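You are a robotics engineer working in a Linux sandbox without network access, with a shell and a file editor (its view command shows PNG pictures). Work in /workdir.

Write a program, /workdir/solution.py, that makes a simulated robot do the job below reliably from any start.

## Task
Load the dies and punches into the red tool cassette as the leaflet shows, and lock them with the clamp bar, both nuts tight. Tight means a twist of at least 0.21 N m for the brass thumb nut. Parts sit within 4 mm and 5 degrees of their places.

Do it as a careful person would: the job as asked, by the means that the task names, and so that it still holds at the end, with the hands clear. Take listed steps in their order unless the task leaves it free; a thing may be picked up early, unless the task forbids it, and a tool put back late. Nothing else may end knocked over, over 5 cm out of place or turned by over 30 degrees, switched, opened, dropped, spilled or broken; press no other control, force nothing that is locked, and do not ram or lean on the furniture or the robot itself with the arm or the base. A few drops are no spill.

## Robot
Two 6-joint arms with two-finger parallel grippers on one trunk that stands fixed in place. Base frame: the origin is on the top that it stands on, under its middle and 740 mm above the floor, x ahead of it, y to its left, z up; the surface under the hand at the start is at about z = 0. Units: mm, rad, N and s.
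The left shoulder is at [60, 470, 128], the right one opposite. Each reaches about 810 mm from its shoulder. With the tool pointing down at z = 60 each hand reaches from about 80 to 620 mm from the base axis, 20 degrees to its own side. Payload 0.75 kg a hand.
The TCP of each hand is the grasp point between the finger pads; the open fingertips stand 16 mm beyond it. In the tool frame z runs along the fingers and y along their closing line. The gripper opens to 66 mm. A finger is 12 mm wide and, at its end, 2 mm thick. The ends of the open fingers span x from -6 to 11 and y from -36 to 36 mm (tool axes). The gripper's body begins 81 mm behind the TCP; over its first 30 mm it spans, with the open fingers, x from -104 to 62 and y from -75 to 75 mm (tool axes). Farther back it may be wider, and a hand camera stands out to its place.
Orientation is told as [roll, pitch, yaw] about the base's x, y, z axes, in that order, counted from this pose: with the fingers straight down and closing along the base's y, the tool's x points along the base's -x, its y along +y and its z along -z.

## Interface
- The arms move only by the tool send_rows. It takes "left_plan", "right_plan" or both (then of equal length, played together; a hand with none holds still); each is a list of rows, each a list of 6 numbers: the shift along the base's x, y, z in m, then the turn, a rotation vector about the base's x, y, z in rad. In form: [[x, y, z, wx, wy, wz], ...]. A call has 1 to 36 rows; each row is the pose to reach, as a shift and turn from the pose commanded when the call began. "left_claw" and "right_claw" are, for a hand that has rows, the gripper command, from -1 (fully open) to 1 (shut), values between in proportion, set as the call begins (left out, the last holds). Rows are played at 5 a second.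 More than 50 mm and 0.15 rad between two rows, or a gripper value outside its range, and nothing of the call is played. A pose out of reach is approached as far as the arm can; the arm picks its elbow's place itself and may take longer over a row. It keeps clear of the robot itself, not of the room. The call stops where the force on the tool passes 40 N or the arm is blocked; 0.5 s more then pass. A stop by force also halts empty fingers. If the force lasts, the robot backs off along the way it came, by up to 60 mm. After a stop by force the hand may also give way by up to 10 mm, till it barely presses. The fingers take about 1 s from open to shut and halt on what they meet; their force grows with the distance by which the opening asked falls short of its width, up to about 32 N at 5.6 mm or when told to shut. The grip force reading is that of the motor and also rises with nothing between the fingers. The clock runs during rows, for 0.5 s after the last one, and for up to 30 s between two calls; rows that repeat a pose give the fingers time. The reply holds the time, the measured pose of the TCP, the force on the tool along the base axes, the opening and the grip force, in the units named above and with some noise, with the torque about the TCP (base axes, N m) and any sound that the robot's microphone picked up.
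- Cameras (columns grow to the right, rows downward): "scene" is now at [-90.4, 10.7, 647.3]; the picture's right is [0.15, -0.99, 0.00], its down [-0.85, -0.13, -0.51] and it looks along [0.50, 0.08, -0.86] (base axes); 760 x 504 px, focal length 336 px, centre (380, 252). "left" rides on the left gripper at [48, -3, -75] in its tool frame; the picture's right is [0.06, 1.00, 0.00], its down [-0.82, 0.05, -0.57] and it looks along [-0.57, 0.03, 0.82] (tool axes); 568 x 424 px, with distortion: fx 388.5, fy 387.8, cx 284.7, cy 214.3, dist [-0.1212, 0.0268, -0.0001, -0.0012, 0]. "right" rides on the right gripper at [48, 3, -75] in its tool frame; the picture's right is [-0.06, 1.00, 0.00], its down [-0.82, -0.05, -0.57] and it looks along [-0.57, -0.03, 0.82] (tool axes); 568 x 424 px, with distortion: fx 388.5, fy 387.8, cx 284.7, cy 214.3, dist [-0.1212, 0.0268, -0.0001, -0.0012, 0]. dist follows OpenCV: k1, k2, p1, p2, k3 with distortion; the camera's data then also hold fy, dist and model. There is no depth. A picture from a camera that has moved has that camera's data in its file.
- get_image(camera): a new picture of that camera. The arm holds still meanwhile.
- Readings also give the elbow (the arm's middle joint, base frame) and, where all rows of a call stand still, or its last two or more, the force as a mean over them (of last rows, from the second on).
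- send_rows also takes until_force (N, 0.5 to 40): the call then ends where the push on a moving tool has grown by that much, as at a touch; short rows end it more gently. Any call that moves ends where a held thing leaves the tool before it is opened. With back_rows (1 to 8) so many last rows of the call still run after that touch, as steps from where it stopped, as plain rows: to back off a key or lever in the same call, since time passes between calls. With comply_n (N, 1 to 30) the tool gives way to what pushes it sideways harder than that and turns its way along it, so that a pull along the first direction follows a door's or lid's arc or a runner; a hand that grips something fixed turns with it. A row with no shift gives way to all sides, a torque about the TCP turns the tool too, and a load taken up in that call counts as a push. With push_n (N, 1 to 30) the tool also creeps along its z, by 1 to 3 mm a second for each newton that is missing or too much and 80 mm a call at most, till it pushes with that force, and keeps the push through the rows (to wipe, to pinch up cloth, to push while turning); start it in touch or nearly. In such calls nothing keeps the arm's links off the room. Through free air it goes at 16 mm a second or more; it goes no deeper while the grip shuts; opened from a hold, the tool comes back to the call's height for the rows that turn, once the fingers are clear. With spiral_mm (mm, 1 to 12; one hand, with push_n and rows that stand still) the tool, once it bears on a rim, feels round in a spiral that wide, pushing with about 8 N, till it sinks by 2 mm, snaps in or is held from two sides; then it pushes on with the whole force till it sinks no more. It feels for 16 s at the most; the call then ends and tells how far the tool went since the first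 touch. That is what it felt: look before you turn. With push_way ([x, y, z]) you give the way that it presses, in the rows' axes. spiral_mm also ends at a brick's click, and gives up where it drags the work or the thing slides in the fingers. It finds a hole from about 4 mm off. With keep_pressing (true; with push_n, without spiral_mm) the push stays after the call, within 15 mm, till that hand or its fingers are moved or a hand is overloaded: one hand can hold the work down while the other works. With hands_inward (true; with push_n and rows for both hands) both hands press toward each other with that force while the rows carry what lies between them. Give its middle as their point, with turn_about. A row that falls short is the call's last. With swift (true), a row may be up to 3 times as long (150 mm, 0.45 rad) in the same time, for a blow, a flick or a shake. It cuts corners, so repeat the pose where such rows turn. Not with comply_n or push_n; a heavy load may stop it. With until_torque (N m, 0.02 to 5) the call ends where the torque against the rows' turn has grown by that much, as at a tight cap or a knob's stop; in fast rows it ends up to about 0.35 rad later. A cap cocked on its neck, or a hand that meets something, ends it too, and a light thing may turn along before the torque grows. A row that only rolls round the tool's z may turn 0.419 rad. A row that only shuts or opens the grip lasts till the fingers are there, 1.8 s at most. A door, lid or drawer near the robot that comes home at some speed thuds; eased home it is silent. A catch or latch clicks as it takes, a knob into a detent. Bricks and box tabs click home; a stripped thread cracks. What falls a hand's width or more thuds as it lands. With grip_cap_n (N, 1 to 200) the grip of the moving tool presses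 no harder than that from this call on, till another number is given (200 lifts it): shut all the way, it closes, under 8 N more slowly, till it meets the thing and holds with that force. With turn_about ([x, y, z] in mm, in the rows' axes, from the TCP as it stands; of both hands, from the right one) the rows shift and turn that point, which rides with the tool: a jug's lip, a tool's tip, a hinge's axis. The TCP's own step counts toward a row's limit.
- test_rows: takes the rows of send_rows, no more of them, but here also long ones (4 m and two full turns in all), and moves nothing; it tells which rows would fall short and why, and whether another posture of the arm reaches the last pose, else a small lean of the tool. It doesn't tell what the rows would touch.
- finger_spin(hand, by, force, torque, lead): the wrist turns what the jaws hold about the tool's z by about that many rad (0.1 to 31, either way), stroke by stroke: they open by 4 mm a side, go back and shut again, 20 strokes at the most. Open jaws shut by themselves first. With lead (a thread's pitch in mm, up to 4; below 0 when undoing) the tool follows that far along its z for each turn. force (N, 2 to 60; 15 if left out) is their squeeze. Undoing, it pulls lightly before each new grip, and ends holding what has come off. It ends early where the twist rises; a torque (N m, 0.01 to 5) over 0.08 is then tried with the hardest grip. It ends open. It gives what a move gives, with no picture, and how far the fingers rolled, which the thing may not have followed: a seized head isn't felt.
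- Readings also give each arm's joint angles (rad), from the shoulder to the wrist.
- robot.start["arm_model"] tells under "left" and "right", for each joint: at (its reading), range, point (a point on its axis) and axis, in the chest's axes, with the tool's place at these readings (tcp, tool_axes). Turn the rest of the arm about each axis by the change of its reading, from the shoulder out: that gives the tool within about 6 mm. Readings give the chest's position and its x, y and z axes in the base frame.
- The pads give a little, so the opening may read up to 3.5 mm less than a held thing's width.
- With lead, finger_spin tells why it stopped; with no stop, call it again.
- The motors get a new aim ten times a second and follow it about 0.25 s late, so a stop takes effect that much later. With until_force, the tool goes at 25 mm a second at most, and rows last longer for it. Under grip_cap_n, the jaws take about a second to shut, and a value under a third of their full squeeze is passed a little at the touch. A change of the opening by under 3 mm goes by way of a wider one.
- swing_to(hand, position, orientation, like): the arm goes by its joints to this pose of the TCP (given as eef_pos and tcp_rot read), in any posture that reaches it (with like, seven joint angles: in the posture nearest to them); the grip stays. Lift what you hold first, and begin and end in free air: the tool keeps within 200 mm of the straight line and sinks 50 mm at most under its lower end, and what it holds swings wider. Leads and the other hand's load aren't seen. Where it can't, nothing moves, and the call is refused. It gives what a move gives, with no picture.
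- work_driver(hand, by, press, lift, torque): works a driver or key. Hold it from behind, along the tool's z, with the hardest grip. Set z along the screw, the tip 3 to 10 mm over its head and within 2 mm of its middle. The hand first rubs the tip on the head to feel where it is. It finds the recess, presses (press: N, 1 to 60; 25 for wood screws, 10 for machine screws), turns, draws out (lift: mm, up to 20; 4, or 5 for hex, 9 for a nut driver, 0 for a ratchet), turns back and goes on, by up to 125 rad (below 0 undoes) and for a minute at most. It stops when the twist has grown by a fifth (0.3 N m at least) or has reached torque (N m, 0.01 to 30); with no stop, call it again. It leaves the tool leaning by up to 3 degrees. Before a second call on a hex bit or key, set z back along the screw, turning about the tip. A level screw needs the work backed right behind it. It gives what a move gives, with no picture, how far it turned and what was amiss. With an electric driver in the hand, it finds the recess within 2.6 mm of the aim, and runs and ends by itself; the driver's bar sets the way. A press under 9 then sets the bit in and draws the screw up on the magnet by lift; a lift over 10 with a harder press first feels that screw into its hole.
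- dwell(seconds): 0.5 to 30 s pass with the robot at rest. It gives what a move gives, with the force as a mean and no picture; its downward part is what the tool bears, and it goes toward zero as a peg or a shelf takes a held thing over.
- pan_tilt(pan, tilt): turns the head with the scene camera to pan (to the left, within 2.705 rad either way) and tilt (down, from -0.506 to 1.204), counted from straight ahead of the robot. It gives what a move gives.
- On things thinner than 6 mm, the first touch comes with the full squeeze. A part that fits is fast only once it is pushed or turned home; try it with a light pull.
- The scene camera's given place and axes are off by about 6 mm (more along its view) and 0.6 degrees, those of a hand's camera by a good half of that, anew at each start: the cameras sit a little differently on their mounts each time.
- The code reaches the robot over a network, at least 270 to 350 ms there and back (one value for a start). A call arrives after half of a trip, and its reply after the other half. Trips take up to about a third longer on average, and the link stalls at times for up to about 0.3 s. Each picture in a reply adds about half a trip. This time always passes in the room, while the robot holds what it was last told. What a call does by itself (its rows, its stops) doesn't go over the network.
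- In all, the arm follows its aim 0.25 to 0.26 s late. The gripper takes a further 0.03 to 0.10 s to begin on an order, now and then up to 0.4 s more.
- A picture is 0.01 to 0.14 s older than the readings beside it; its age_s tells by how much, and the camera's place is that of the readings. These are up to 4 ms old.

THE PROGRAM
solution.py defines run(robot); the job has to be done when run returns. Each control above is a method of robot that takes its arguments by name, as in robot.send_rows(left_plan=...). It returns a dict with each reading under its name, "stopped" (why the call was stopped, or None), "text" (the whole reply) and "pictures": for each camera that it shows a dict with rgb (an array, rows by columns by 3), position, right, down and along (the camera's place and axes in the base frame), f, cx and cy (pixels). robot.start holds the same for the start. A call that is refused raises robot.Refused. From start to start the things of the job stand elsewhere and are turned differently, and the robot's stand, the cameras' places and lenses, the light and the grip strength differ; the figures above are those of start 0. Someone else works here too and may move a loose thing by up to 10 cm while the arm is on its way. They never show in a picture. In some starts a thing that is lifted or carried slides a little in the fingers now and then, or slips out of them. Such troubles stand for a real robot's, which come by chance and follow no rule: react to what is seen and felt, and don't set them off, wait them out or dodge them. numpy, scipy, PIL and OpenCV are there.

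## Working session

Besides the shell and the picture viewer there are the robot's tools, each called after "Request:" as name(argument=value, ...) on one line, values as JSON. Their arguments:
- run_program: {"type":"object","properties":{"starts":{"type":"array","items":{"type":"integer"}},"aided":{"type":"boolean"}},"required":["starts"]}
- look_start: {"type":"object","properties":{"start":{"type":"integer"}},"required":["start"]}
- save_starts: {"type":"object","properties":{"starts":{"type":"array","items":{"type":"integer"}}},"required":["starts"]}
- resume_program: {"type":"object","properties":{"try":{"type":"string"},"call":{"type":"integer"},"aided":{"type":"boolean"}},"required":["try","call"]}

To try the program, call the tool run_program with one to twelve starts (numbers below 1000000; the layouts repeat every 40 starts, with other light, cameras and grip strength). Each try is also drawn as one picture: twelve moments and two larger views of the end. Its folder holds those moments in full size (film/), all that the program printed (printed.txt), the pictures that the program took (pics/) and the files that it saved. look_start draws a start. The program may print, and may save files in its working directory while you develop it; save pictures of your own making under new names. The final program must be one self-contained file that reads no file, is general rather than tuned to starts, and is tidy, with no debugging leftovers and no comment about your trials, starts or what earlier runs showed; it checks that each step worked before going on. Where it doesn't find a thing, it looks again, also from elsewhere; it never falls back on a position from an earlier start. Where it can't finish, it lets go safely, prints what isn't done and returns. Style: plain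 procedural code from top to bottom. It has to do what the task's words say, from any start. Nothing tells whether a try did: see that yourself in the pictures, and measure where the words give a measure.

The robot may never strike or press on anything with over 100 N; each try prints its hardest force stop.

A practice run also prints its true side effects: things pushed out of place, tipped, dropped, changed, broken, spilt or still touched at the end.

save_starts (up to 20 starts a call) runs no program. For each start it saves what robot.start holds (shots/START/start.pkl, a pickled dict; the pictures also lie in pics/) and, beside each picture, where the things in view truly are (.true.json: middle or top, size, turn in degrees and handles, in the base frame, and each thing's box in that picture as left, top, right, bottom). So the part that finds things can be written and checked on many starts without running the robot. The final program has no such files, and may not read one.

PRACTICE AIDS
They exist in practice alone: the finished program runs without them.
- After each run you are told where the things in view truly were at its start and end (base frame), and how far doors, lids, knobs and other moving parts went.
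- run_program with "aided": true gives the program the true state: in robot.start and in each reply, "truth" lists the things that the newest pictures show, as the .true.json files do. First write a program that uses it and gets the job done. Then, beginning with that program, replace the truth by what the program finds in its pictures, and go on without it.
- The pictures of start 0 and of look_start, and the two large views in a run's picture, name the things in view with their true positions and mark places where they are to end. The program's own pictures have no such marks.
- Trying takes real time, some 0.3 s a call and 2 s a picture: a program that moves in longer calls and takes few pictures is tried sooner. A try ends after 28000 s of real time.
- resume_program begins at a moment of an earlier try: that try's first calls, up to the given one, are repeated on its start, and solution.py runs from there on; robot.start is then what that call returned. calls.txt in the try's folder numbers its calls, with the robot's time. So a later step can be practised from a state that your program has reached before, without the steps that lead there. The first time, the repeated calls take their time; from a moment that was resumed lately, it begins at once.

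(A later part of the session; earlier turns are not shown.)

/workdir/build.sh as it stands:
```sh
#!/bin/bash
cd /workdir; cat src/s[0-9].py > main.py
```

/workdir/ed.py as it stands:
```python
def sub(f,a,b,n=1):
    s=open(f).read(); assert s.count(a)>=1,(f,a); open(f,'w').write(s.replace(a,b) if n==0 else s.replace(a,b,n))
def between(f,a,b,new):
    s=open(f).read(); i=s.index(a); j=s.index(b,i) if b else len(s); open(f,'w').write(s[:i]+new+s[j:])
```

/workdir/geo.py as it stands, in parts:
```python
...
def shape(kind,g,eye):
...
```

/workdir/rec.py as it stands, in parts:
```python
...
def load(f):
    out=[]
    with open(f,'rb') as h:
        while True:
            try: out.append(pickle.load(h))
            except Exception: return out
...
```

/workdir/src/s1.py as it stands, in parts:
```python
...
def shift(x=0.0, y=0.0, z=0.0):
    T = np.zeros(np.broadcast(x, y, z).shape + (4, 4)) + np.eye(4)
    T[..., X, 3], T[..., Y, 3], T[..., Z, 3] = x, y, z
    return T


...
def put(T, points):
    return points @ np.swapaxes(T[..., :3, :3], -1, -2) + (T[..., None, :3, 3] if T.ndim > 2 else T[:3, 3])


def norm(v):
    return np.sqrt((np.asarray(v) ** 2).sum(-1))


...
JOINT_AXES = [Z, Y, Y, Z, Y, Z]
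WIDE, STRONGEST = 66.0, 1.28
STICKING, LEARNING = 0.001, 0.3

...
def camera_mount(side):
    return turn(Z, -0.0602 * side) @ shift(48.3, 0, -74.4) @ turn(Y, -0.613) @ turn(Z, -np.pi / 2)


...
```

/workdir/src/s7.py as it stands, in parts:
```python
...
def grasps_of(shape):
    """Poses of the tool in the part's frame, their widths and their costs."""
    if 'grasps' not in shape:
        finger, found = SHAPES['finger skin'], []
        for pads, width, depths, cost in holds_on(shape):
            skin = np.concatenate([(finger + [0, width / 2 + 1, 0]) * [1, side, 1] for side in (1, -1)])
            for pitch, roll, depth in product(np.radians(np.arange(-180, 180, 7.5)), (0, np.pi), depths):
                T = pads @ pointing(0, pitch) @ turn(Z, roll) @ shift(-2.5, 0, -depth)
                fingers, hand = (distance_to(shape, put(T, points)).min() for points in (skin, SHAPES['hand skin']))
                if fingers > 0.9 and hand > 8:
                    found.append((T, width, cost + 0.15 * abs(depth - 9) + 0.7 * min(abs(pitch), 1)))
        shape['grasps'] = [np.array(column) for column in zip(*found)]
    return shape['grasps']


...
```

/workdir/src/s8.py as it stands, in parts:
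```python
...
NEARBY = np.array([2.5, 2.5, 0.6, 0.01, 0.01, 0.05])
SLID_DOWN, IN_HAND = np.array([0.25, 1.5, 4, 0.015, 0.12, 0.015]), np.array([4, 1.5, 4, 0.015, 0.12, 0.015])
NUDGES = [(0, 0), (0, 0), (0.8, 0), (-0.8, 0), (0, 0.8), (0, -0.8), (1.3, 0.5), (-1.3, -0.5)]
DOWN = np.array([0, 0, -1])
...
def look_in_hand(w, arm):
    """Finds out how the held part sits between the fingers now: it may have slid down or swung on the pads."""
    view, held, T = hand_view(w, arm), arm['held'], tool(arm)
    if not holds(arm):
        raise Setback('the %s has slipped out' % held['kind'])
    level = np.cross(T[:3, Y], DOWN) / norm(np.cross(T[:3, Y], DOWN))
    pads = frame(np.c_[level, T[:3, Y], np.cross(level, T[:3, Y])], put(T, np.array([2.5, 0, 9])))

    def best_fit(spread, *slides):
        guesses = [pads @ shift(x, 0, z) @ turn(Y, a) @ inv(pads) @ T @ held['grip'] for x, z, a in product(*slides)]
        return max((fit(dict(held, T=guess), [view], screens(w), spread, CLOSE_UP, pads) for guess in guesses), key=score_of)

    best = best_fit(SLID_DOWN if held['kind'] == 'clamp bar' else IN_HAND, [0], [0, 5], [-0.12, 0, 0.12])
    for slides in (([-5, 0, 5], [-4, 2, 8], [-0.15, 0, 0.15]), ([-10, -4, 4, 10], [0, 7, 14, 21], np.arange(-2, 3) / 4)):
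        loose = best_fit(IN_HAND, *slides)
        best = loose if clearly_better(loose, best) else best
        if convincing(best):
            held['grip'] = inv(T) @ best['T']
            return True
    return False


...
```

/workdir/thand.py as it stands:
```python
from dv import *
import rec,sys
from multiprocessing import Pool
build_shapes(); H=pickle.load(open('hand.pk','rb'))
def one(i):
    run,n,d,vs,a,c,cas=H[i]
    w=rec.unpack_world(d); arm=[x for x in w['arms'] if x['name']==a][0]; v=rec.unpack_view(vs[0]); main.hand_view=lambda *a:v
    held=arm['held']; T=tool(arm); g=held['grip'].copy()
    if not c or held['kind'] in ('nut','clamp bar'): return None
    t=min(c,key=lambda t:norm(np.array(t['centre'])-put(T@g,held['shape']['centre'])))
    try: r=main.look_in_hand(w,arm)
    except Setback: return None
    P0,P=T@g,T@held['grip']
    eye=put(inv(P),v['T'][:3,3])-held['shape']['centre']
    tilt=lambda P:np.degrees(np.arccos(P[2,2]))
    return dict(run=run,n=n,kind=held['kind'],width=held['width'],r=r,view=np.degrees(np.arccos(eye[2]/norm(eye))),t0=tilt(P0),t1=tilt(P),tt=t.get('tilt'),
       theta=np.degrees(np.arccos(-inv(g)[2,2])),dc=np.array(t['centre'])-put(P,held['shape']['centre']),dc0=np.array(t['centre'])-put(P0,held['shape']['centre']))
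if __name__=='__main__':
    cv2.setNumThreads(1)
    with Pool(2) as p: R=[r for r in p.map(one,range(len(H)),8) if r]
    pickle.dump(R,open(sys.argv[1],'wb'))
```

```bash
cd /workdir; cat > thand_sum.py <<'E'
import pickle,sys,numpy as np
R=[r for r in pickle.load(open(sys.argv[1],'rb')) if r['tt'] is not None and r['t0']<20]
for lo,hi in ((0,10),(10,15),(15,20),(20,25),(25,30),(30,40),(40,60),(60,120)):
    S=[r for r in R if lo<=r['view']<hi]
    if not S: continue
    e=np.array([abs(r['t1']-r['tt']) for r in S]); e0=np.array([abs(r['t0']-r['tt']) for r in S])
    print(lo,hi,len(S),'fit err mean %.1f p90 %.1f max %.1f | prior err mean %.1f p90 %.1f max %.1f'%(e.mean(),np.percentile(e,90),e.max(),e0.mean(),np.percentile(e0,90),e0.max()),'dies',sum('die' in r['kind'] for r in S))
for r in R:
    if abs(r['t1']-r['tt'])>2.5 or r['view']<15: print(r['run'],r['n'],r['kind'],'w %.0f'%r['width'],r['r'],'view %.0f theta %.0f t0 %.1f t1 %.1f true %d'%(r['view'],r['theta'],r['t0'],r['t1'],r['tt']))
E
python thand_sum.py /tmp/h0.pk | cut -c1-130 | head -130
```

```text
0 10 121 fit err mean 1.7 p90 4.8 max 8.9 | prior err mean 1.9 p90 5.8 max 10.9 dies 76
10 15 48 fit err mean 0.6 p90 0.9 max 4.8 | prior err mean 0.7 p90 0.9 max 4.6 dies 36
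15 20 47 fit err mean 0.3 p90 0.6 max 0.8 | prior err mean 0.4 p90 0.8 max 1.0 dies 30
20 25 33 fit err mean 0.4 p90 0.6 max 0.8 | prior err mean 0.3 p90 0.6 max 0.8 dies 19
25 30 74 fit err mean 0.3 p90 0.5 max 0.7 | prior err mean 0.4 p90 0.8 max 1.0 dies 50
30 40 56 fit err mean 0.4 p90 0.7 max 1.0 | prior err mean 0.3 p90 0.7 max 2.8 dies 23
40 60 75 fit err mean 0.3 p90 0.5 max 0.7 | prior err mean 0.6 p90 0.9 max 11.8 dies 42
60 120 90 fit err mean 0.5 p90 0.8 max 2.5 | prior err mean 0.6 p90 1.0 max 2.9 dies 35
031_start100 159 orange punch w 26 True view 2 theta 30 t0 0.4 t1 1.3 true 1
031_start106 175 orange punch w 26 True view 6 theta 22 t0 0.2 t1 0.4 true 1
031_start106 228 blue punch w 26 True view 3 theta 30 t0 0.1 t1 0.1 true 0
031_start110 160 orange punch w 26 True view 14 theta 15 t0 0.3 t1 0.3 true 1
031_start110 368 yellow die w 26 True view 3 theta 30 t0 0.4 t1 1.6 true 1
031_start110 379 yellow die w 26 True view 6 theta 31 t0 0.4 t1 4.7 true 3
031_start113 160 ear punch w 26 True view 3 theta 23 t0 0.3 t1 0.6 true 0
031_start113 230 orange punch w 26 True view 1 theta 30 t0 0.3 t1 0.7 true 1
031_start113 260 blue punch w 26 True view 2 theta 30 t0 0.2 t1 0.6 true 1
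031_start114 112 ear punch w 26 True view 7 theta 30 t0 0.3 t1 0.9 true 1
031_start114 342 yellow die w 26 True view 11 theta 38 t0 0.1 t1 0.4 true 0
031_start116 354 yellow die w 26 True view 2 theta 30 t0 0.0 t1 0.2 true 0
031_start120 185 orange punch w 26 True view 7 theta 22 t0 0.1 t1 1.1 true 0
031_start120 215 blue punch w 26 True view 6 theta 22 t0 0.2 t1 0.1 true 0
031_start120 404 blue die w 26 True view 14 theta 45 t0 0.2 t1 0.5 true 1
031_start120 432 yellow die w 26 True view 12 theta 15 t0 0.1 t1 0.3 true 0
031_start84 156 orange punch w 26 True view 12 theta 15 t0 0.4 t1 1.1 true 0
031_start84 238 green die w 40 True view 15 theta 45 t0 0.2 t1 0.2 true 0
031_start84 333 blue die w 26 True view 3 theta 30 t0 0.2 t1 0.1 true 0
031_start88 226 ear punch w 26 True view 3 theta 30 t0 0.8 t1 0.7 true 0
031_start90 246 red die w 26 True view 6 theta 23 t0 0.2 t1 0.5 true 1
031_start93 116 ear punch w 26 True view 8 theta 30 t0 0.3 t1 1.1 true 0
031_start93 161 orange punch w 26 True view 5 theta 30 t0 0.2 t1 0.6 true 0
031_start93 345 yellow die w 26 True view 12 theta 15 t0 0.2 t1 0.4 true 0
032_start121 238 red die w 26 True view 13 theta 15 t0 0.2 t1 0.6 true 1
032_start121 265 blue die w 26 True view 3 theta 30 t0 0.5 t1 0.4 true 0
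032_start121 293 yellow die w 26 True view 4 theta 30 t0 0.1 t1 1.9 true 0
032_start121 304 yellow die w 26 True view 7 theta 32 t0 0.2 t1 5.0 true 3
032_start121 310 yellow die w 26 True view 8 theta 37 t0 0.3 t1 1.8 true 1
032_start121 316 yellow die w 26 True view 9 theta 38 t0 0.4 t1 0.6 true 3
032_start122 154 ear punch w 26 True view 12 theta 23 t0 0.4 t1 0.0 true 0
032_start122 177 orange punch w 26 True view 8 theta 22 t0 0.1 t1 0.3 true 0
032_start122 318 yellow die w 26 True view 9 theta 22 t0 0.4 t1 5.7 true 0
032_start122 323 yellow die w 26 True view 3 theta 17 t0 0.2 t1 8.2 true 9
032_start128 137 ear punch w 26 True view 4 theta 22 t0 0.3 t1 1.2 true 1
032_start128 159 ear punch w 26 True view 6 theta 30 t0 0.2 t1 0.3 true 0
032_start128 241 green die w 26 True view 13 theta 15 t0 0.4 t1 0.6 true 0
032_start131 109 ear punch w 26 True view 4 theta 31 t0 0.2 t1 0.8 true 1
032_start131 155 orange punch w 26 True view 8 theta 23 t0 0.1 t1 0.3 true 0
032_start131 187 blue punch w 26 True view 8 theta 22 t0 0.1 t1 0.7 true 0
032_start134 114 ear punch w 26 True view 5 theta 30 t0 0.3 t1 1.1 true 1
032_start134 317 blue die w 26 True view 9 theta 22 t0 0.3 t1 1.6 true 0
032_start134 344 yellow die w 26 True view 9 theta 23 t0 0.3 t1 1.6 true 0
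032_start134 349 yellow die w 26 True view 9 theta 21 t0 0.2 t1 1.1 true 5
032_start134 354 yellow die w 26 True view 2 theta 20 t0 0.2 t1 7.9 true 9
032_start135 156 orange punch w 26 True view 3 theta 30 t0 0.6 t1 0.6 true 1
032_start135 294 yellow die w 26 True view 14 theta 15 t0 0.5 t1 0.4 true 0
032_start136 268 blue die w 26 True view 7 theta 23 t0 0.3 t1 0.9 true 0
032_start136 296 yellow die w 26 True view 9 theta 23 t0 0.2 t1 3.1 true 1
032_start136 301 yellow die w 26 True view 4 theta 20 t0 0.2 t1 5.5 true 6
032_start137 214 green die w 26 True view 8 theta 22 t0 0.2 t1 2.1 true 0
032_start137 286 red die w 20 True view 12 theta 15 t0 0.1 t1 0.9 true 0
032_start138 215 blue punch w 26 True view 9 theta 23 t0 0.1 t1 0.1 true 0
032_start138 353 yellow die w 26 True view 11 theta 15 t0 1.1 t1 1.5 true 2
032_start144 116 ear punch w 26 True view 2 theta 23 t0 0.1 t1 0.7 true 0
032_start144 138 ear punch w 26 True view 6 theta 30 t0 0.3 t1 1.4 true 1
033_start141 113 ear punch w 26 True view 9 theta 15 t0 0.3 t1 1.3 true 0
033_start141 247 orange punch w 14 True view 14 theta 45 t0 0.3 t1 0.6 true 1
033_start141 329 blue punch w 26 True view 6 theta 22 t0 0.3 t1 0.2 true 0
033_start141 415 green die w 26 True view 11 theta 23 t0 0.2 t1 6.8 true 2
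033_start141 544 yellow die w 30 True view 15 theta 45 t0 0.2 t1 0.4 true 0
033_start142 582 blue die w 26 True view 10 theta 37 t0 0.4 t1 1.2 true 1
033_start143 166 ear punch w 26 True view 11 theta 23 t0 0.9 t1 0.7 true 1
033_start143 350 blue die w 26 True view 4 theta 30 t0 0.4 t1 1.2 true 1
033_start143 383 yellow die w 26 True view 5 theta 30 t0 0.2 t1 3.8 true 4
033_start143 410 yellow die w 26 True view 3 theta 30 t0 0.4 t1 1.0 true 1
033_start143 421 yellow die w 26 True view 4 theta 30 t0 0.5 t1 3.1 true 2
033_start145 113 ear punch w 26 True view 12 theta 15 t0 0.2 t1 0.4 true 0
033_start145 374 red die w 26 True view 8 theta 38 t0 0.7 t1 0.7 true 0
033_start145 454 blue die w 26 True view 14 theta 15 t0 0.3 t1 1.0 true 1
033_start145 556 yellow die w 26 True view 8 theta 37 t0 0.1 t1 1.2 true 0
033_start147 187 ear punch w 26 True view 11 theta 22 t0 0.1 t1 0.9 true 0
033_start147 373 green die w 40 True view 10 theta 15 t0 0.2 t1 1.4 true 1
033_start148 265 orange punch w 26 True view 8 theta 22 t0 0.4 t1 0.2 true 0
033_start148 462 ear punch w 14 True view 14 theta 15 t0 0.3 t1 0.6 true 0
033_start148 514 blue die w 26 True view 2 theta 30 t0 0.3 t1 0.7 true 0
033_start148 542 yellow die w 26 True view 13 theta 15 t0 0.5 t1 0.5 true 1
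033_start149 398 green die w 26 True view 1 theta 30 t0 0.2 t1 0.3 true 1
033_start149 473 red die w 26 True view 8 theta 37 t0 0.4 t1 2.4 true 3
033_start149 621 yellow die w 26 True view 8 theta 37 t0 0.5 t1 1.3 true 0
033_start149 632 yellow die w 26 True view 8 theta 38 t0 0.2 t1 1.1 true 2
033_start151 112 ear punch w 26 True view 7 theta 30 t0 0.3 t1 0.9 true 0
033_start151 214 orange punch w 26 True view 7 theta 23 t0 0.3 t1 0.4 true 0
033_start151 245 blue punch w 26 True view 6 theta 23 t0 0.1 t1 0.6 true 0
033_start151 441 blue die w 26 True view 2 theta 30 t0 0.6 t1 0.4 true 0
033_start152 1374 blue die w 50 True view 15 theta 45 t0 0.2 t1 0.2 true 1
033_start155 236 ear punch w 26 True view 6 theta 30 t0 0.1 t1 0.6 true 0
033_start155 287 orange punch w 14 True view 3 theta 38 t0 0.1 t1 2.2 true 2
033_start155 388 blue punch w 26 True view 13 theta 15 t0 0.4 t1 0.5 true 0
033_start155 561 blue die w 26 True view 14 theta 15 t0 0.3 t1 2.9 true 0
033_start155 708 yellow die w 26 True view 7 theta 30 t0 0.1 t1 7.8 true 5
033_start155 723 yellow die w 26 True view 7 theta 22 t0 0.2 t1 0.9 true 3
033_start155 729 yellow die w 26 True view 7 theta 22 t0 0.2 t1 0.1 true 4
033_start155 735 yellow die w 26 True view 7 theta 22 t0 0.1 t1 0.1 true 4
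033_start155 741 yellow die w 26 True view 8 theta 22 t0 0.0 t1 0.2 true 4
033_start155 747 yellow die w 26 True view 7 theta 22 t0 0.0 t1 0.1 true 4
033_start155 753 yellow die w 26 True view 8 theta 22 t0 0.2 t1 0.3 true 3
033_start155 759 yellow die w 26 True view 8 theta 22 t0 0.3 t1 0.4 true 3
033_start155 769 yellow die w 26 True view 7 theta 22 t0 0.2 t1 0.3 true 2
033_start155 913 yellow die w 26 True view 3 theta 30 t0 0.3 t1 2.9 true 0
033_start155 928 yellow die w 26 True view 3 theta 27 t0 0.4 t1 1.0 true 3
033_start155 934 yellow die w 26 True view 2 theta 28 t0 0.1 t1 0.7 true 1
033_start155 940 yellow die w 26 True view 8 theta 29 t0 0.2 t1 8.1 true 1
033_start155 946 yellow die w 26 True view 8 theta 21 t0 0.1 t1 0.1 true 9
033_start155 952 yellow die w 26 True view 3 theta 21 t0 0.2 t1 7.4 true 9
033_start155 958 yellow die w 26 True view 3 theta 28 t0 0.3 t1 0.3 true 1
033_start155 964 yellow die w 26 True view 8 theta 28 t0 0.2 t1 6.9 true 2
033_start155 974 yellow die w 26 True view 3 theta 21 t0 0.2 t1 6.8 true 8
033_start155 1179 yellow die w 26 True view 12 theta 45 t0 0.2 t1 0.6 true 1
033_start155 1194 yellow die w 26 True view 13 theta 45 t0 0.1 t1 0.7 true 1
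033_start155 1200 yellow die w 26 True view 14 theta 46 t0 0.4 t1 0.8 true 1
033_start155 1206 yellow die w 26 True view 14 theta 47 t0 0.0 t1 0.6 true 1
033_start155 1212 yellow die w 26 True view 14 theta 47 t0 0.2 t1 0.4 true 1
033_start155 1266 yellow die w 26 True view 12 theta 45 t0 0.0 t1 0.5 true 1
033_start155 1282 yellow die w 26 True view 13 theta 45 t0 0.3 t1 0.8 true 0
033_start155 1288 yellow die w 26 True view 13 theta 46 t0 0.3 t1 0.6 true 1
033_start155 1294 yellow die w 26 True view 14 theta 47 t0 0.3 t1 1.0 true 1
033_start155 1300 yellow die w 26 True view 14 theta 48 t0 0.1 t1 0.8 true 1
033_start155 1306 yellow die w 26 True view 15 theta 48 t0 0.2 t1 0.7 true 1
033_start157 191 ear punch w 14 True view 69 theta 60 t0 0.1 t1 3.5 true 1
033_start157 279 orange punch w 14 True view 5 theta 37 t0 0.4 t1 0.1 true 0
033_start157 501 green die w 40 True view 13 theta 45 t0 0.2 t1 4.0 true 4
```

```bash
cd /workdir; python - <<'E'
from ed import *
sub('src/s8.py',"""    best = best_fit(SLID_DOWN if held['kind'] == 'clamp bar' else IN_HAND, [0], [0, 5], [-0.12, 0, 0.12])
""","""    best = best_fit(SLID_DOWN if held['kind'] == 'clamp bar' else AS_TAKEN, [0], [0, 5], [0])
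""")
sub('src/s8.py',"""SLID_DOWN, IN_HAND = np.array([0.25, 1.5, 4, 0.015, 0.12, 0.015]), np.array([4, 1.5, 4, 0.015, 0.12, 0.015])
""","""AS_TAKEN = np.array([2, 1.5, 4, 0.015, 0.015, 0.015])
SLID_DOWN = np.array([0.25, 1.5, 4, 0.015, 0.12, 0.015])
IN_HAND = np.array([4, 1.5, 4, 0.015, 0.12, 0.015])
""")
E
./build.sh; export OMP_NUM_THREADS=1 OPENBLAS_NUM_THREADS=1; time python thand.py /tmp/h1.pk; python thand_sum.py /tmp/h1.pk | head -8; python - <<'E'
import pickle,numpy as np
A,B=(pickle.load(open('/tmp/h%d.pk'%i,'rb')) for i in (0,1))
for a,b in zip(A,B):
    if a['tt'] is not None and a['t0']<20 and (abs(abs(a['t1']-a['tt'])-abs(b['t1']-b['tt']))>1 or abs(b['t1']-b['tt'])>2): print(a['run'],a['n'],a['kind'],'view %.0f t0 %.1f old %.1f new %.1f true %d'%(b['view'],a['t0'],a['t1'],b['t1'],a['tt']))
E
```

```text
0 10 122 fit err mean 1.7 p90 4.8 max 8.9 | prior err mean 1.9 p90 5.8 max 10.9 dies 77
10 15 48 fit err mean 0.4 p90 0.6 max 0.8 | prior err mean 0.6 p90 0.9 max 4.6 dies 36
15 20 46 fit err mean 0.3 p90 0.6 max 0.7 | prior err mean 0.4 p90 0.8 max 1.0 dies 29
20 25 33 fit err mean 0.4 p90 0.6 max 0.8 | prior err mean 0.3 p90 0.6 max 0.8 dies 19
25 30 74 fit err mean 0.3 p90 0.5 max 0.7 | prior err mean 0.4 p90 0.8 max 1.0 dies 50
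30 40 56 fit err mean 0.3 p90 0.6 max 0.9 | prior err mean 0.3 p90 0.7 max 2.8 dies 23
40 60 75 fit err mean 0.3 p90 0.5 max 0.6 | prior err mean 0.6 p90 0.9 max 11.8 dies 42
60 120 90 fit err mean 0.4 p90 0.8 max 2.2 | prior err mean 0.6 p90 1.0 max 2.9 dies 35
032_start121 293 yellow die view 3 t0 0.1 old 1.9 new 0.9 true 0
032_start121 316 yellow die view 9 t0 0.4 old 0.6 new 0.6 true 3
032_start122 318 yellow die view 6 t0 0.4 old 5.7 new 0.8 true 0
032_start122 323 yellow die view 9 t0 0.2 old 8.2 new 1.4 true 9
032_start134 349 yellow die view 9 t0 0.2 old 1.1 new 1.1 true 5
032_start136 296 yellow die view 9 t0 0.2 old 3.1 new 3.1 true 1
032_start136 301 yellow die view 9 t0 0.2 old 5.5 new 1.1 true 6
032_start137 214 green die view 7 t0 0.2 old 2.1 new 0.8 true 0
033_start141 415 green die view 8 t0 0.2 old 6.8 new 1.8 true 2
033_start155 561 blue die view 12 t0 0.3 old 2.9 new 0.7 true 0
033_start155 708 yellow die view 7 t0 0.1 old 7.8 new 8.4 true 5
033_start155 723 yellow die view 7 t0 0.2 old 0.9 new 0.5 true 3
033_start155 729 yellow die view 7 t0 0.2 old 0.1 new 0.1 true 4
033_start155 735 yellow die view 7 t0 0.1 old 0.1 new 0.1 true 4
033_start155 741 yellow die view 8 t0 0.0 old 0.2 new 0.2 true 4
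033_start155 747 yellow die view 7 t0 0.0 old 0.1 new 0.1 true 4
033_start155 753 yellow die view 8 t0 0.2 old 0.3 new 0.2 true 3
033_start155 759 yellow die view 8 t0 0.3 old 0.4 new 0.4 true 3
033_start155 913 yellow die view 2 t0 0.3 old 2.9 new 0.3 true 0
033_start155 928 yellow die view 3 t0 0.4 old 1.0 new 0.3 true 3
033_start155 940 yellow die view 2 t0 0.2 old 8.1 new 0.1 true 1
033_start155 946 yellow die view 8 t0 0.1 old 0.1 new 0.1 true 9
033_start155 952 yellow die view 8 t0 0.2 old 7.4 new 0.7 true 9
033_start155 964 yellow die view 3 t0 0.2 old 6.9 new 0.1 true 2
033_start155 974 yellow die view 8 t0 0.2 old 6.8 new 0.3 true 8
033_start155 1388 yellow die view 94 t0 0.2 old 2.5 new 1.0 true 1
033_start155 1400 yellow die view 98 t0 0.2 old 2.3 new 0.4 true 0
033_start157 191 ear punch view 72 t0 0.1 old 3.5 new 0.8 true 1
033_start158 637 yellow die view 15 t0 0.2 old 2.8 new 0.4 true 0
035_start164 291 green die view 10 t0 0.6 old 4.2 new 4.2 true 1
035_start165 457 yellow die view 4 t0 0.3 old 6.0 new 0.8 true 1
035_start165 468 yellow die view 8 t0 0.3 old 0.4 new 0.4 true 5
035_start165 474 yellow die view 8 t0 0.2 old 0.4 new 0.4 true 6
035_start165 480 yellow die view 8 t0 0.3 old 0.4 new 0.4 true 5
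035_start165 486 yellow die view 8 t0 0.2 old 0.1 new 0.1 true 6
035_start165 492 yellow die view 8 t0 0.2 old 0.2 new 0.2 true 5
035_start165 498 yellow die view 8 t0 0.1 old 0.4 new 0.4 true 5
035_start165 504 yellow die view 8 t0 0.1 old 0.0 new 0.0 true 6
035_start165 513 yellow die view 8 t0 0.2 old 0.2 new 0.2 true 6
035_start171 194 ear punch view 81 t0 0.2 old 3.3 new 0.8 true 3
035_start173 114 ear punch view 6 t0 0.3 old 2.4 new 0.6 true 2
035_start174 356 yellow die view 8 t0 0.3 old 3.2 new 3.3 true 1
035_start174 361 yellow die view 8 t0 0.1 old 0.8 new 0.8 true 6
035_start174 366 yellow die view 8 t0 0.1 old 0.3 new 0.3 true 7
035_start174 371 yellow die view 8 t0 0.3 old 0.2 new 0.2 true 8
035_start174 393 yellow die view 4 t0 0.1 old 6.1 new 1.1 true 2
035_start174 398 yellow die view 8 t0 0.3 old 0.4 new 0.4 true 4
035_start174 408 yellow die view 8 t0 0.0 old 0.1 new 0.1 true 4
035_start175 377 yellow die view 7 t0 0.3 old 0.5 new 0.5 true 3
real	2m37.540s
user	5m8.783s
sys	0m1.118s
```

```bash
cd /workdir; export OMP_NUM_THREADS=1 OPENBLAS_NUM_THREADS=1; (python tplan.py $(seq 0 19) > /tmp/p0a.txt & python tplan.py $(seq 20 39) > /tmp/p0b.txt; wait); cat /tmp/p0a.txt /tmp/p0b.txt > /tmp/p0.txt; python - <<'E'
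from ed import *
sub('src/s7.py','''    """Poses of the tool in the part's frame, their widths and their costs."""''','''    """Poses of the tool in the part's frame, their widths and their costs.  It costs more if the hand camera
    looks straight at the part's top, since a tilt between the fingers does not show from there."""''')
sub('src/s7.py',"""                    found.append((T, width, cost + 0.15 * abs(depth - 9) + 0.7 * min(abs(pitch), 1)))
""","""                    eye = put(T, CAMERA) - shape['centre']
                    blind = max(eye[Z] / norm(eye) - 0.95, 0) * {'die': 50, 'punch': 12}.get(shape['family'], 0)
                    found.append((T, width, cost + blind + 0.15 * abs(depth - 9) + 0.7 * min(abs(pitch), 1)))
""")
sub('src/s1.py',"""WIDE, STRONGEST = 66.0, 1.28
""","""CAMERA = np.array([48.3, 0, -74.4])
WIDE, STRONGEST = 66.0, 1.28
""")
sub('src/s1.py',"shift(48.3, 0, -74.4)","shift(*CAMERA)")
E
./build.sh; grep -c '' /tmp/p0.txt; grep -o '\*' /tmp/p0.txt | wc -l; grep -c FAIL /tmp/p0.txt
```

```text
40
52
0
```

```bash
cd /workdir; export OMP_NUM_THREADS=1 OPENBLAS_NUM_THREADS=1; (python tplan.py $(seq 0 19) > /tmp/p1a.txt & python tplan.py $(seq 20 39) > /tmp/p1b.txt; wait); cat /tmp/p1a.txt /tmp/p1b.txt > /tmp/p1.txt;  grep -o '\*' /tmp/p1.txt | wc -l; grep -c FAIL /tmp/p1.txt; for f in /tmp/p0.txt /tmp/p1.txt; do grep -o ' yd[LR][0-9/]*' $f | sed 's/yd[LR]//' | sort | uniq -c | sort -rn | tr '\n' ';'; echo; done; head -8 /tmp/p0.txt; head -8 /tmp/p1.txt
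```

```text
54
0
     10  14/26;      8  7/26;      6  29/26;      6  22/26;      6  0/26;      2  37/26;      1  59/26;      1  15/26;
      9  14/26;      8  7/26;      6  22/26;      6  0/26;      4  29/26;      2  59/26;      2  15/26;      1  45/26;      1  44/26;      1  37/26;
0 29s *epR0/26:5.0 epL0/26:2.5 epR7/26:2.6 opR22/26:3.2 bpR22/26:2.8 *gdL90/59:11.4! gdL59/40:4.9 *rdL89/26:8.1 rdL52/26:4.3 *bdL97/50:9.7 *bdL45/50:6.2 bdL7/26:2.6 ydL14/26:2.7 cbL15/15:2.7 nL0/30:2.8 nR0/30:2.8
1 8s epR7/26:3.0 epR7/26:2.7 opR7/26:2.6 bpR0/26:2.5 gdL7/26:2.6 rdL14/26:2.7 bdL29/26:3.4 ydL29/26:3.3 cbR0/15:2.5 nL0/30:2.8 nR0/30:2.8
2 8s epR45/26:3.8 *epR67/40:7.0 epR7/26:2.6 opR22/26:3.2 bpR22/26:2.8 gdL0/26:2.5 rdL0/26:2.9 bdL7/26:2.6 ydL14/26:2.7 cbL22/15:2.8 nL0/30:2.8 nR0/30:2.8
3 15s epR22/26:2.9 epR0/26:2.8 opR14/26:2.7 *bpR105/24:10.8 *bpR67/24:6.9 bpR7/26:2.6 gdL0/26:2.5 rdL7/26:2.6 bdL22/26:2.8 ydL22/26:2.9 cbL29/15:3.0 nL15/30:3.2 nR0/30:2.8
4 28s epR29/26:3.2 epR0/26:2.5 opR22/26:2.8 bpR7/26:2.6 *gdL90/40:9.7 *gdL45/40:6.1 gdL0/26:2.5 rdL7/26:2.6 *bdL90/59:10.1! bdL29/26:3.1 *ydL90/59:9.1! ydL37/26:3.7 cbL29/15:3.0 nL0/30:2.8 nR22/30:3.3
5 16s epR7/26:2.6 *epR67/40:6.8 epR0/26:2.5 *opR67/34:6.9 opR0/26:2.6 *bpR29/24:6.9 bpR0/26:2.5 gdL7/26:2.6 rdR7/26:2.6 bdR0/26:2.5 ydL29/26:3.6 cbR37/15:3.1 nL0/30:2.8 nR15/30:3.2
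6 7s epR7/26:3.2 epR7/26:2.6 opR7/26:2.6 bpR0/26:2.5 gdL7/26:2.6 rdL0/26:2.5 bdL14/26:2.8 ydL22/26:2.8 cbR7/15:2.6 nL0/30:2.8 nR0/30:2.8
7 27s epL0/26:2.5 *epR67/40:9.8 epR14/26:2.7 *opR119/34:11.2 *opR59/34:7.6 opL15/26:2.7 bpR22/26:2.8 gdL0/26:2.5 rdL15/26:2.7 bdL0/26:2.5 ydL7/26:2.6 cbL22/15:2.8 *nR0/30:6.1 nL0/30:2.8 nR0/30:2.8
0 26s *epR0/26:5.0 epL0/26:2.5 epR7/26:2.6 opR22/26:3.5 bpR22/26:2.8 *gdL90/59:11.4! gdL59/40:4.9 *rdL89/26:8.1 rdL52/26:4.3 *bdL97/50:9.9 *bdL59/50:6.4 bdL7/26:2.6 ydL14/26:2.7 cbL15/15:2.7 nL0/30:2.8 nR0/30:2.8
1 9s epR7/26:3.0 epR7/26:2.7 opR7/26:2.6 bpR0/26:2.5 gdL7/26:2.6 rdL15/26:2.7 bdL29/26:3.5 ydL29/26:3.4 cbR0/15:2.5 nL0/30:2.8 nR0/30:2.8
2 8s epR45/26:3.8 *epR67/40:7.0 epR7/26:2.6 opR22/26:3.5 bpR22/26:2.8 gdL0/26:2.5 rdL0/26:2.9 bdL7/26:2.6 ydL14/26:2.7 cbL22/15:2.8 nL0/30:2.8 nR0/30:2.8
3 15s epR29/26:3.0 epR0/26:2.8 opR15/26:2.9 *bpR105/24:10.8 *bpR67/24:6.9 bpR7/26:2.6 gdL0/26:2.5 rdL7/26:2.6 bdL7/26:3.4 ydL29/26:3.0 cbL29/15:3.0 nL15/30:3.2 nR0/30:2.8
4 32s epR29/26:3.4 epR0/26:2.5 opR22/26:3.0 bpR7/26:2.6 *gdL90/40:9.9 *gdL59/40:6.3 gdL0/26:2.5 rdL7/26:2.6 *bdL82/50:10.5 *bdL59/50:6.8 bdL22/26:2.8 *ydL90/59:9.6! ydR59/26:4.1 cbL29/15:3.0 nL0/30:2.8 nR22/30:3.3
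5 16s epR7/26:2.6 *epR67/40:6.8 epR0/26:2.5 *opR67/34:6.9 opR0/26:2.6 *bpR22/24:7.2 bpR0/26:2.5 gdL7/26:2.6 rdR7/26:2.6 bdR0/26:2.5 ydR45/26:3.7 cbR37/15:3.1 nL0/30:2.8 nR15/30:3.2
6 7s epR7/26:3.2 epR7/26:2.6 opR7/26:2.6 bpR0/26:2.5 gdL7/26:2.6 rdL0/26:2.5 bdL14/26:2.8 ydL22/26:2.8 cbR7/15:2.6 nL0/30:2.8 nR0/30:2.8
7 28s epL0/26:2.5 *epR67/40:9.8 epR14/26:2.7 *opR119/34:11.2 *opR59/34:7.6 opL15/26:2.7 bpR22/26:2.8 gdL0/26:2.5 rdL15/26:2.7 bdL0/26:2.5 ydL7/26:2.6 cbL22/15:2.8 *nR0/30:6.1 nL0/30:2.8 nR0/30:2.8
```

```bash
cd /workdir; awk 'length>120 {print FILENAME":"FNR": "length": "$0}' src/s*.py; python -m pyflakes main.py 2>&1 | head; python - <<'E'
import ast,re
s=open('main.py').read(); t=ast.parse(s)
names=[]
for n in t.body:
    if isinstance(n,ast.FunctionDef): names.append(n.name)
    elif isinstance(n,ast.Assign):
        for x in ast.walk(n.targets[0]):
            if isinstance(x,ast.Name): names.append(x.id)
print([n for n in names if len(re.findall(r'\b%s\b'%n,s))<2])
for f in t.body:
    if isinstance(f,ast.FunctionDef):
        st={x.id for x in ast.walk(f) if isinstance(x,ast.Name) and isinstance(x.ctx,ast.Store)}|{a.arg for a in f.args.args}
        ld={x.id for x in ast.walk(f) if isinstance(x,ast.Name) and isinstance(x.ctx,ast.Load)}
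        if st-ld-{'_'}: print(f.name,st-ld)
print([ (f.name,f.end_lineno-f.lineno) for f in t.body if isinstance(f,ast.FunctionDef) and f.end_lineno-f.lineno>30])
E
```

```text
src/s2.py:178: 127:     tip = np.r_[box(-2.5, 7.8, 0, 2, 16.2, 16.2)[:4], box(-14, 14.2, 3, 15, -15, -15)[:4], box(-20, 17, 4.5, 20, -28, -28)[:4]]
src/s3.py:125: 124:     votes = ((b > a) & (b >= c)) * (b * b / (b * b + 1 + 5 * (total - b * b).clip(0))) * np.exp(-0.5 * (place / width) ** 2)
src/s3.py:257: 122:         ups = ups[(ups[:, X] >= (-1 if shape.get('ear') else 0)) & (ups[:, X] < (0.3 if shape['family'] == 'bar' else 1))]
src/s4.py:127: 124:             rows = max(norm(move[:3]) / 36, norm(move[3:]) / 0.11, np.abs(b - a).max() / 0.11) * (1.3 if arm['held'] else 1)
src/s5.py:130: 126:     spots = [put(cassette, np.array([0, y, 20.0])) for y in (-70, 70)] + [(rack['T'] + cassette)[:3, 3] / 2, rack['T'][:3, 3]]
src/s5.py:163: 123:         return (inv(np.array([view['T'] for view in views]))[:, None] @ [plate['T'] for plate in plates]).reshape(-1, 4, 4)
src/s5.py:173: 129:         seen, borne = sum(agreement(views[-1], plate['shape'], M, []) for plate, M in zip(plates, poses_at(x)[-len(plates):]))[0]
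src/s7.py:106: 129:     rests = shape['rests'] + [rest @ turn(Z, np.pi) for rest in shape['rests'] if abs(rest[Z, Z]) < 0.9 and not shape.get('ear')]
src/s7.py:108: 122:     turns = shift(*(-put(turns, shape['centre'][None])[:, 0, :2]).T, -put(turns, shape['corners'])[..., Z].min(1)) @ turns
src/s7.py:132: 122:     lifts = np.r_[headroom(shape, part['T'], things), [headroom(shape, goals[0], things)] * len(goals), [30] * len(stops)]
src/s8.py:47: 125:         return max((fit(dict(held, T=guess), [view], screens(w), spread, CLOSE_UP, pads) for guess in guesses), key=score_of)
src/s8.py:50: 121:     for slides in (([-5, 0, 5], [-4, 2, 8], [-0.15, 0, 0.15]), ([-10, -4, 4, 10], [0, 7, 14, 21], np.arange(-2, 3) / 4)):
python3.13: No module named pyflakes
['on_level', 'run']
effort {'arm'}
[('tool_shape', 32), ('build_shapes', 56), ('search', 35), ('calibrate', 51), ('first_move', 39)]
```

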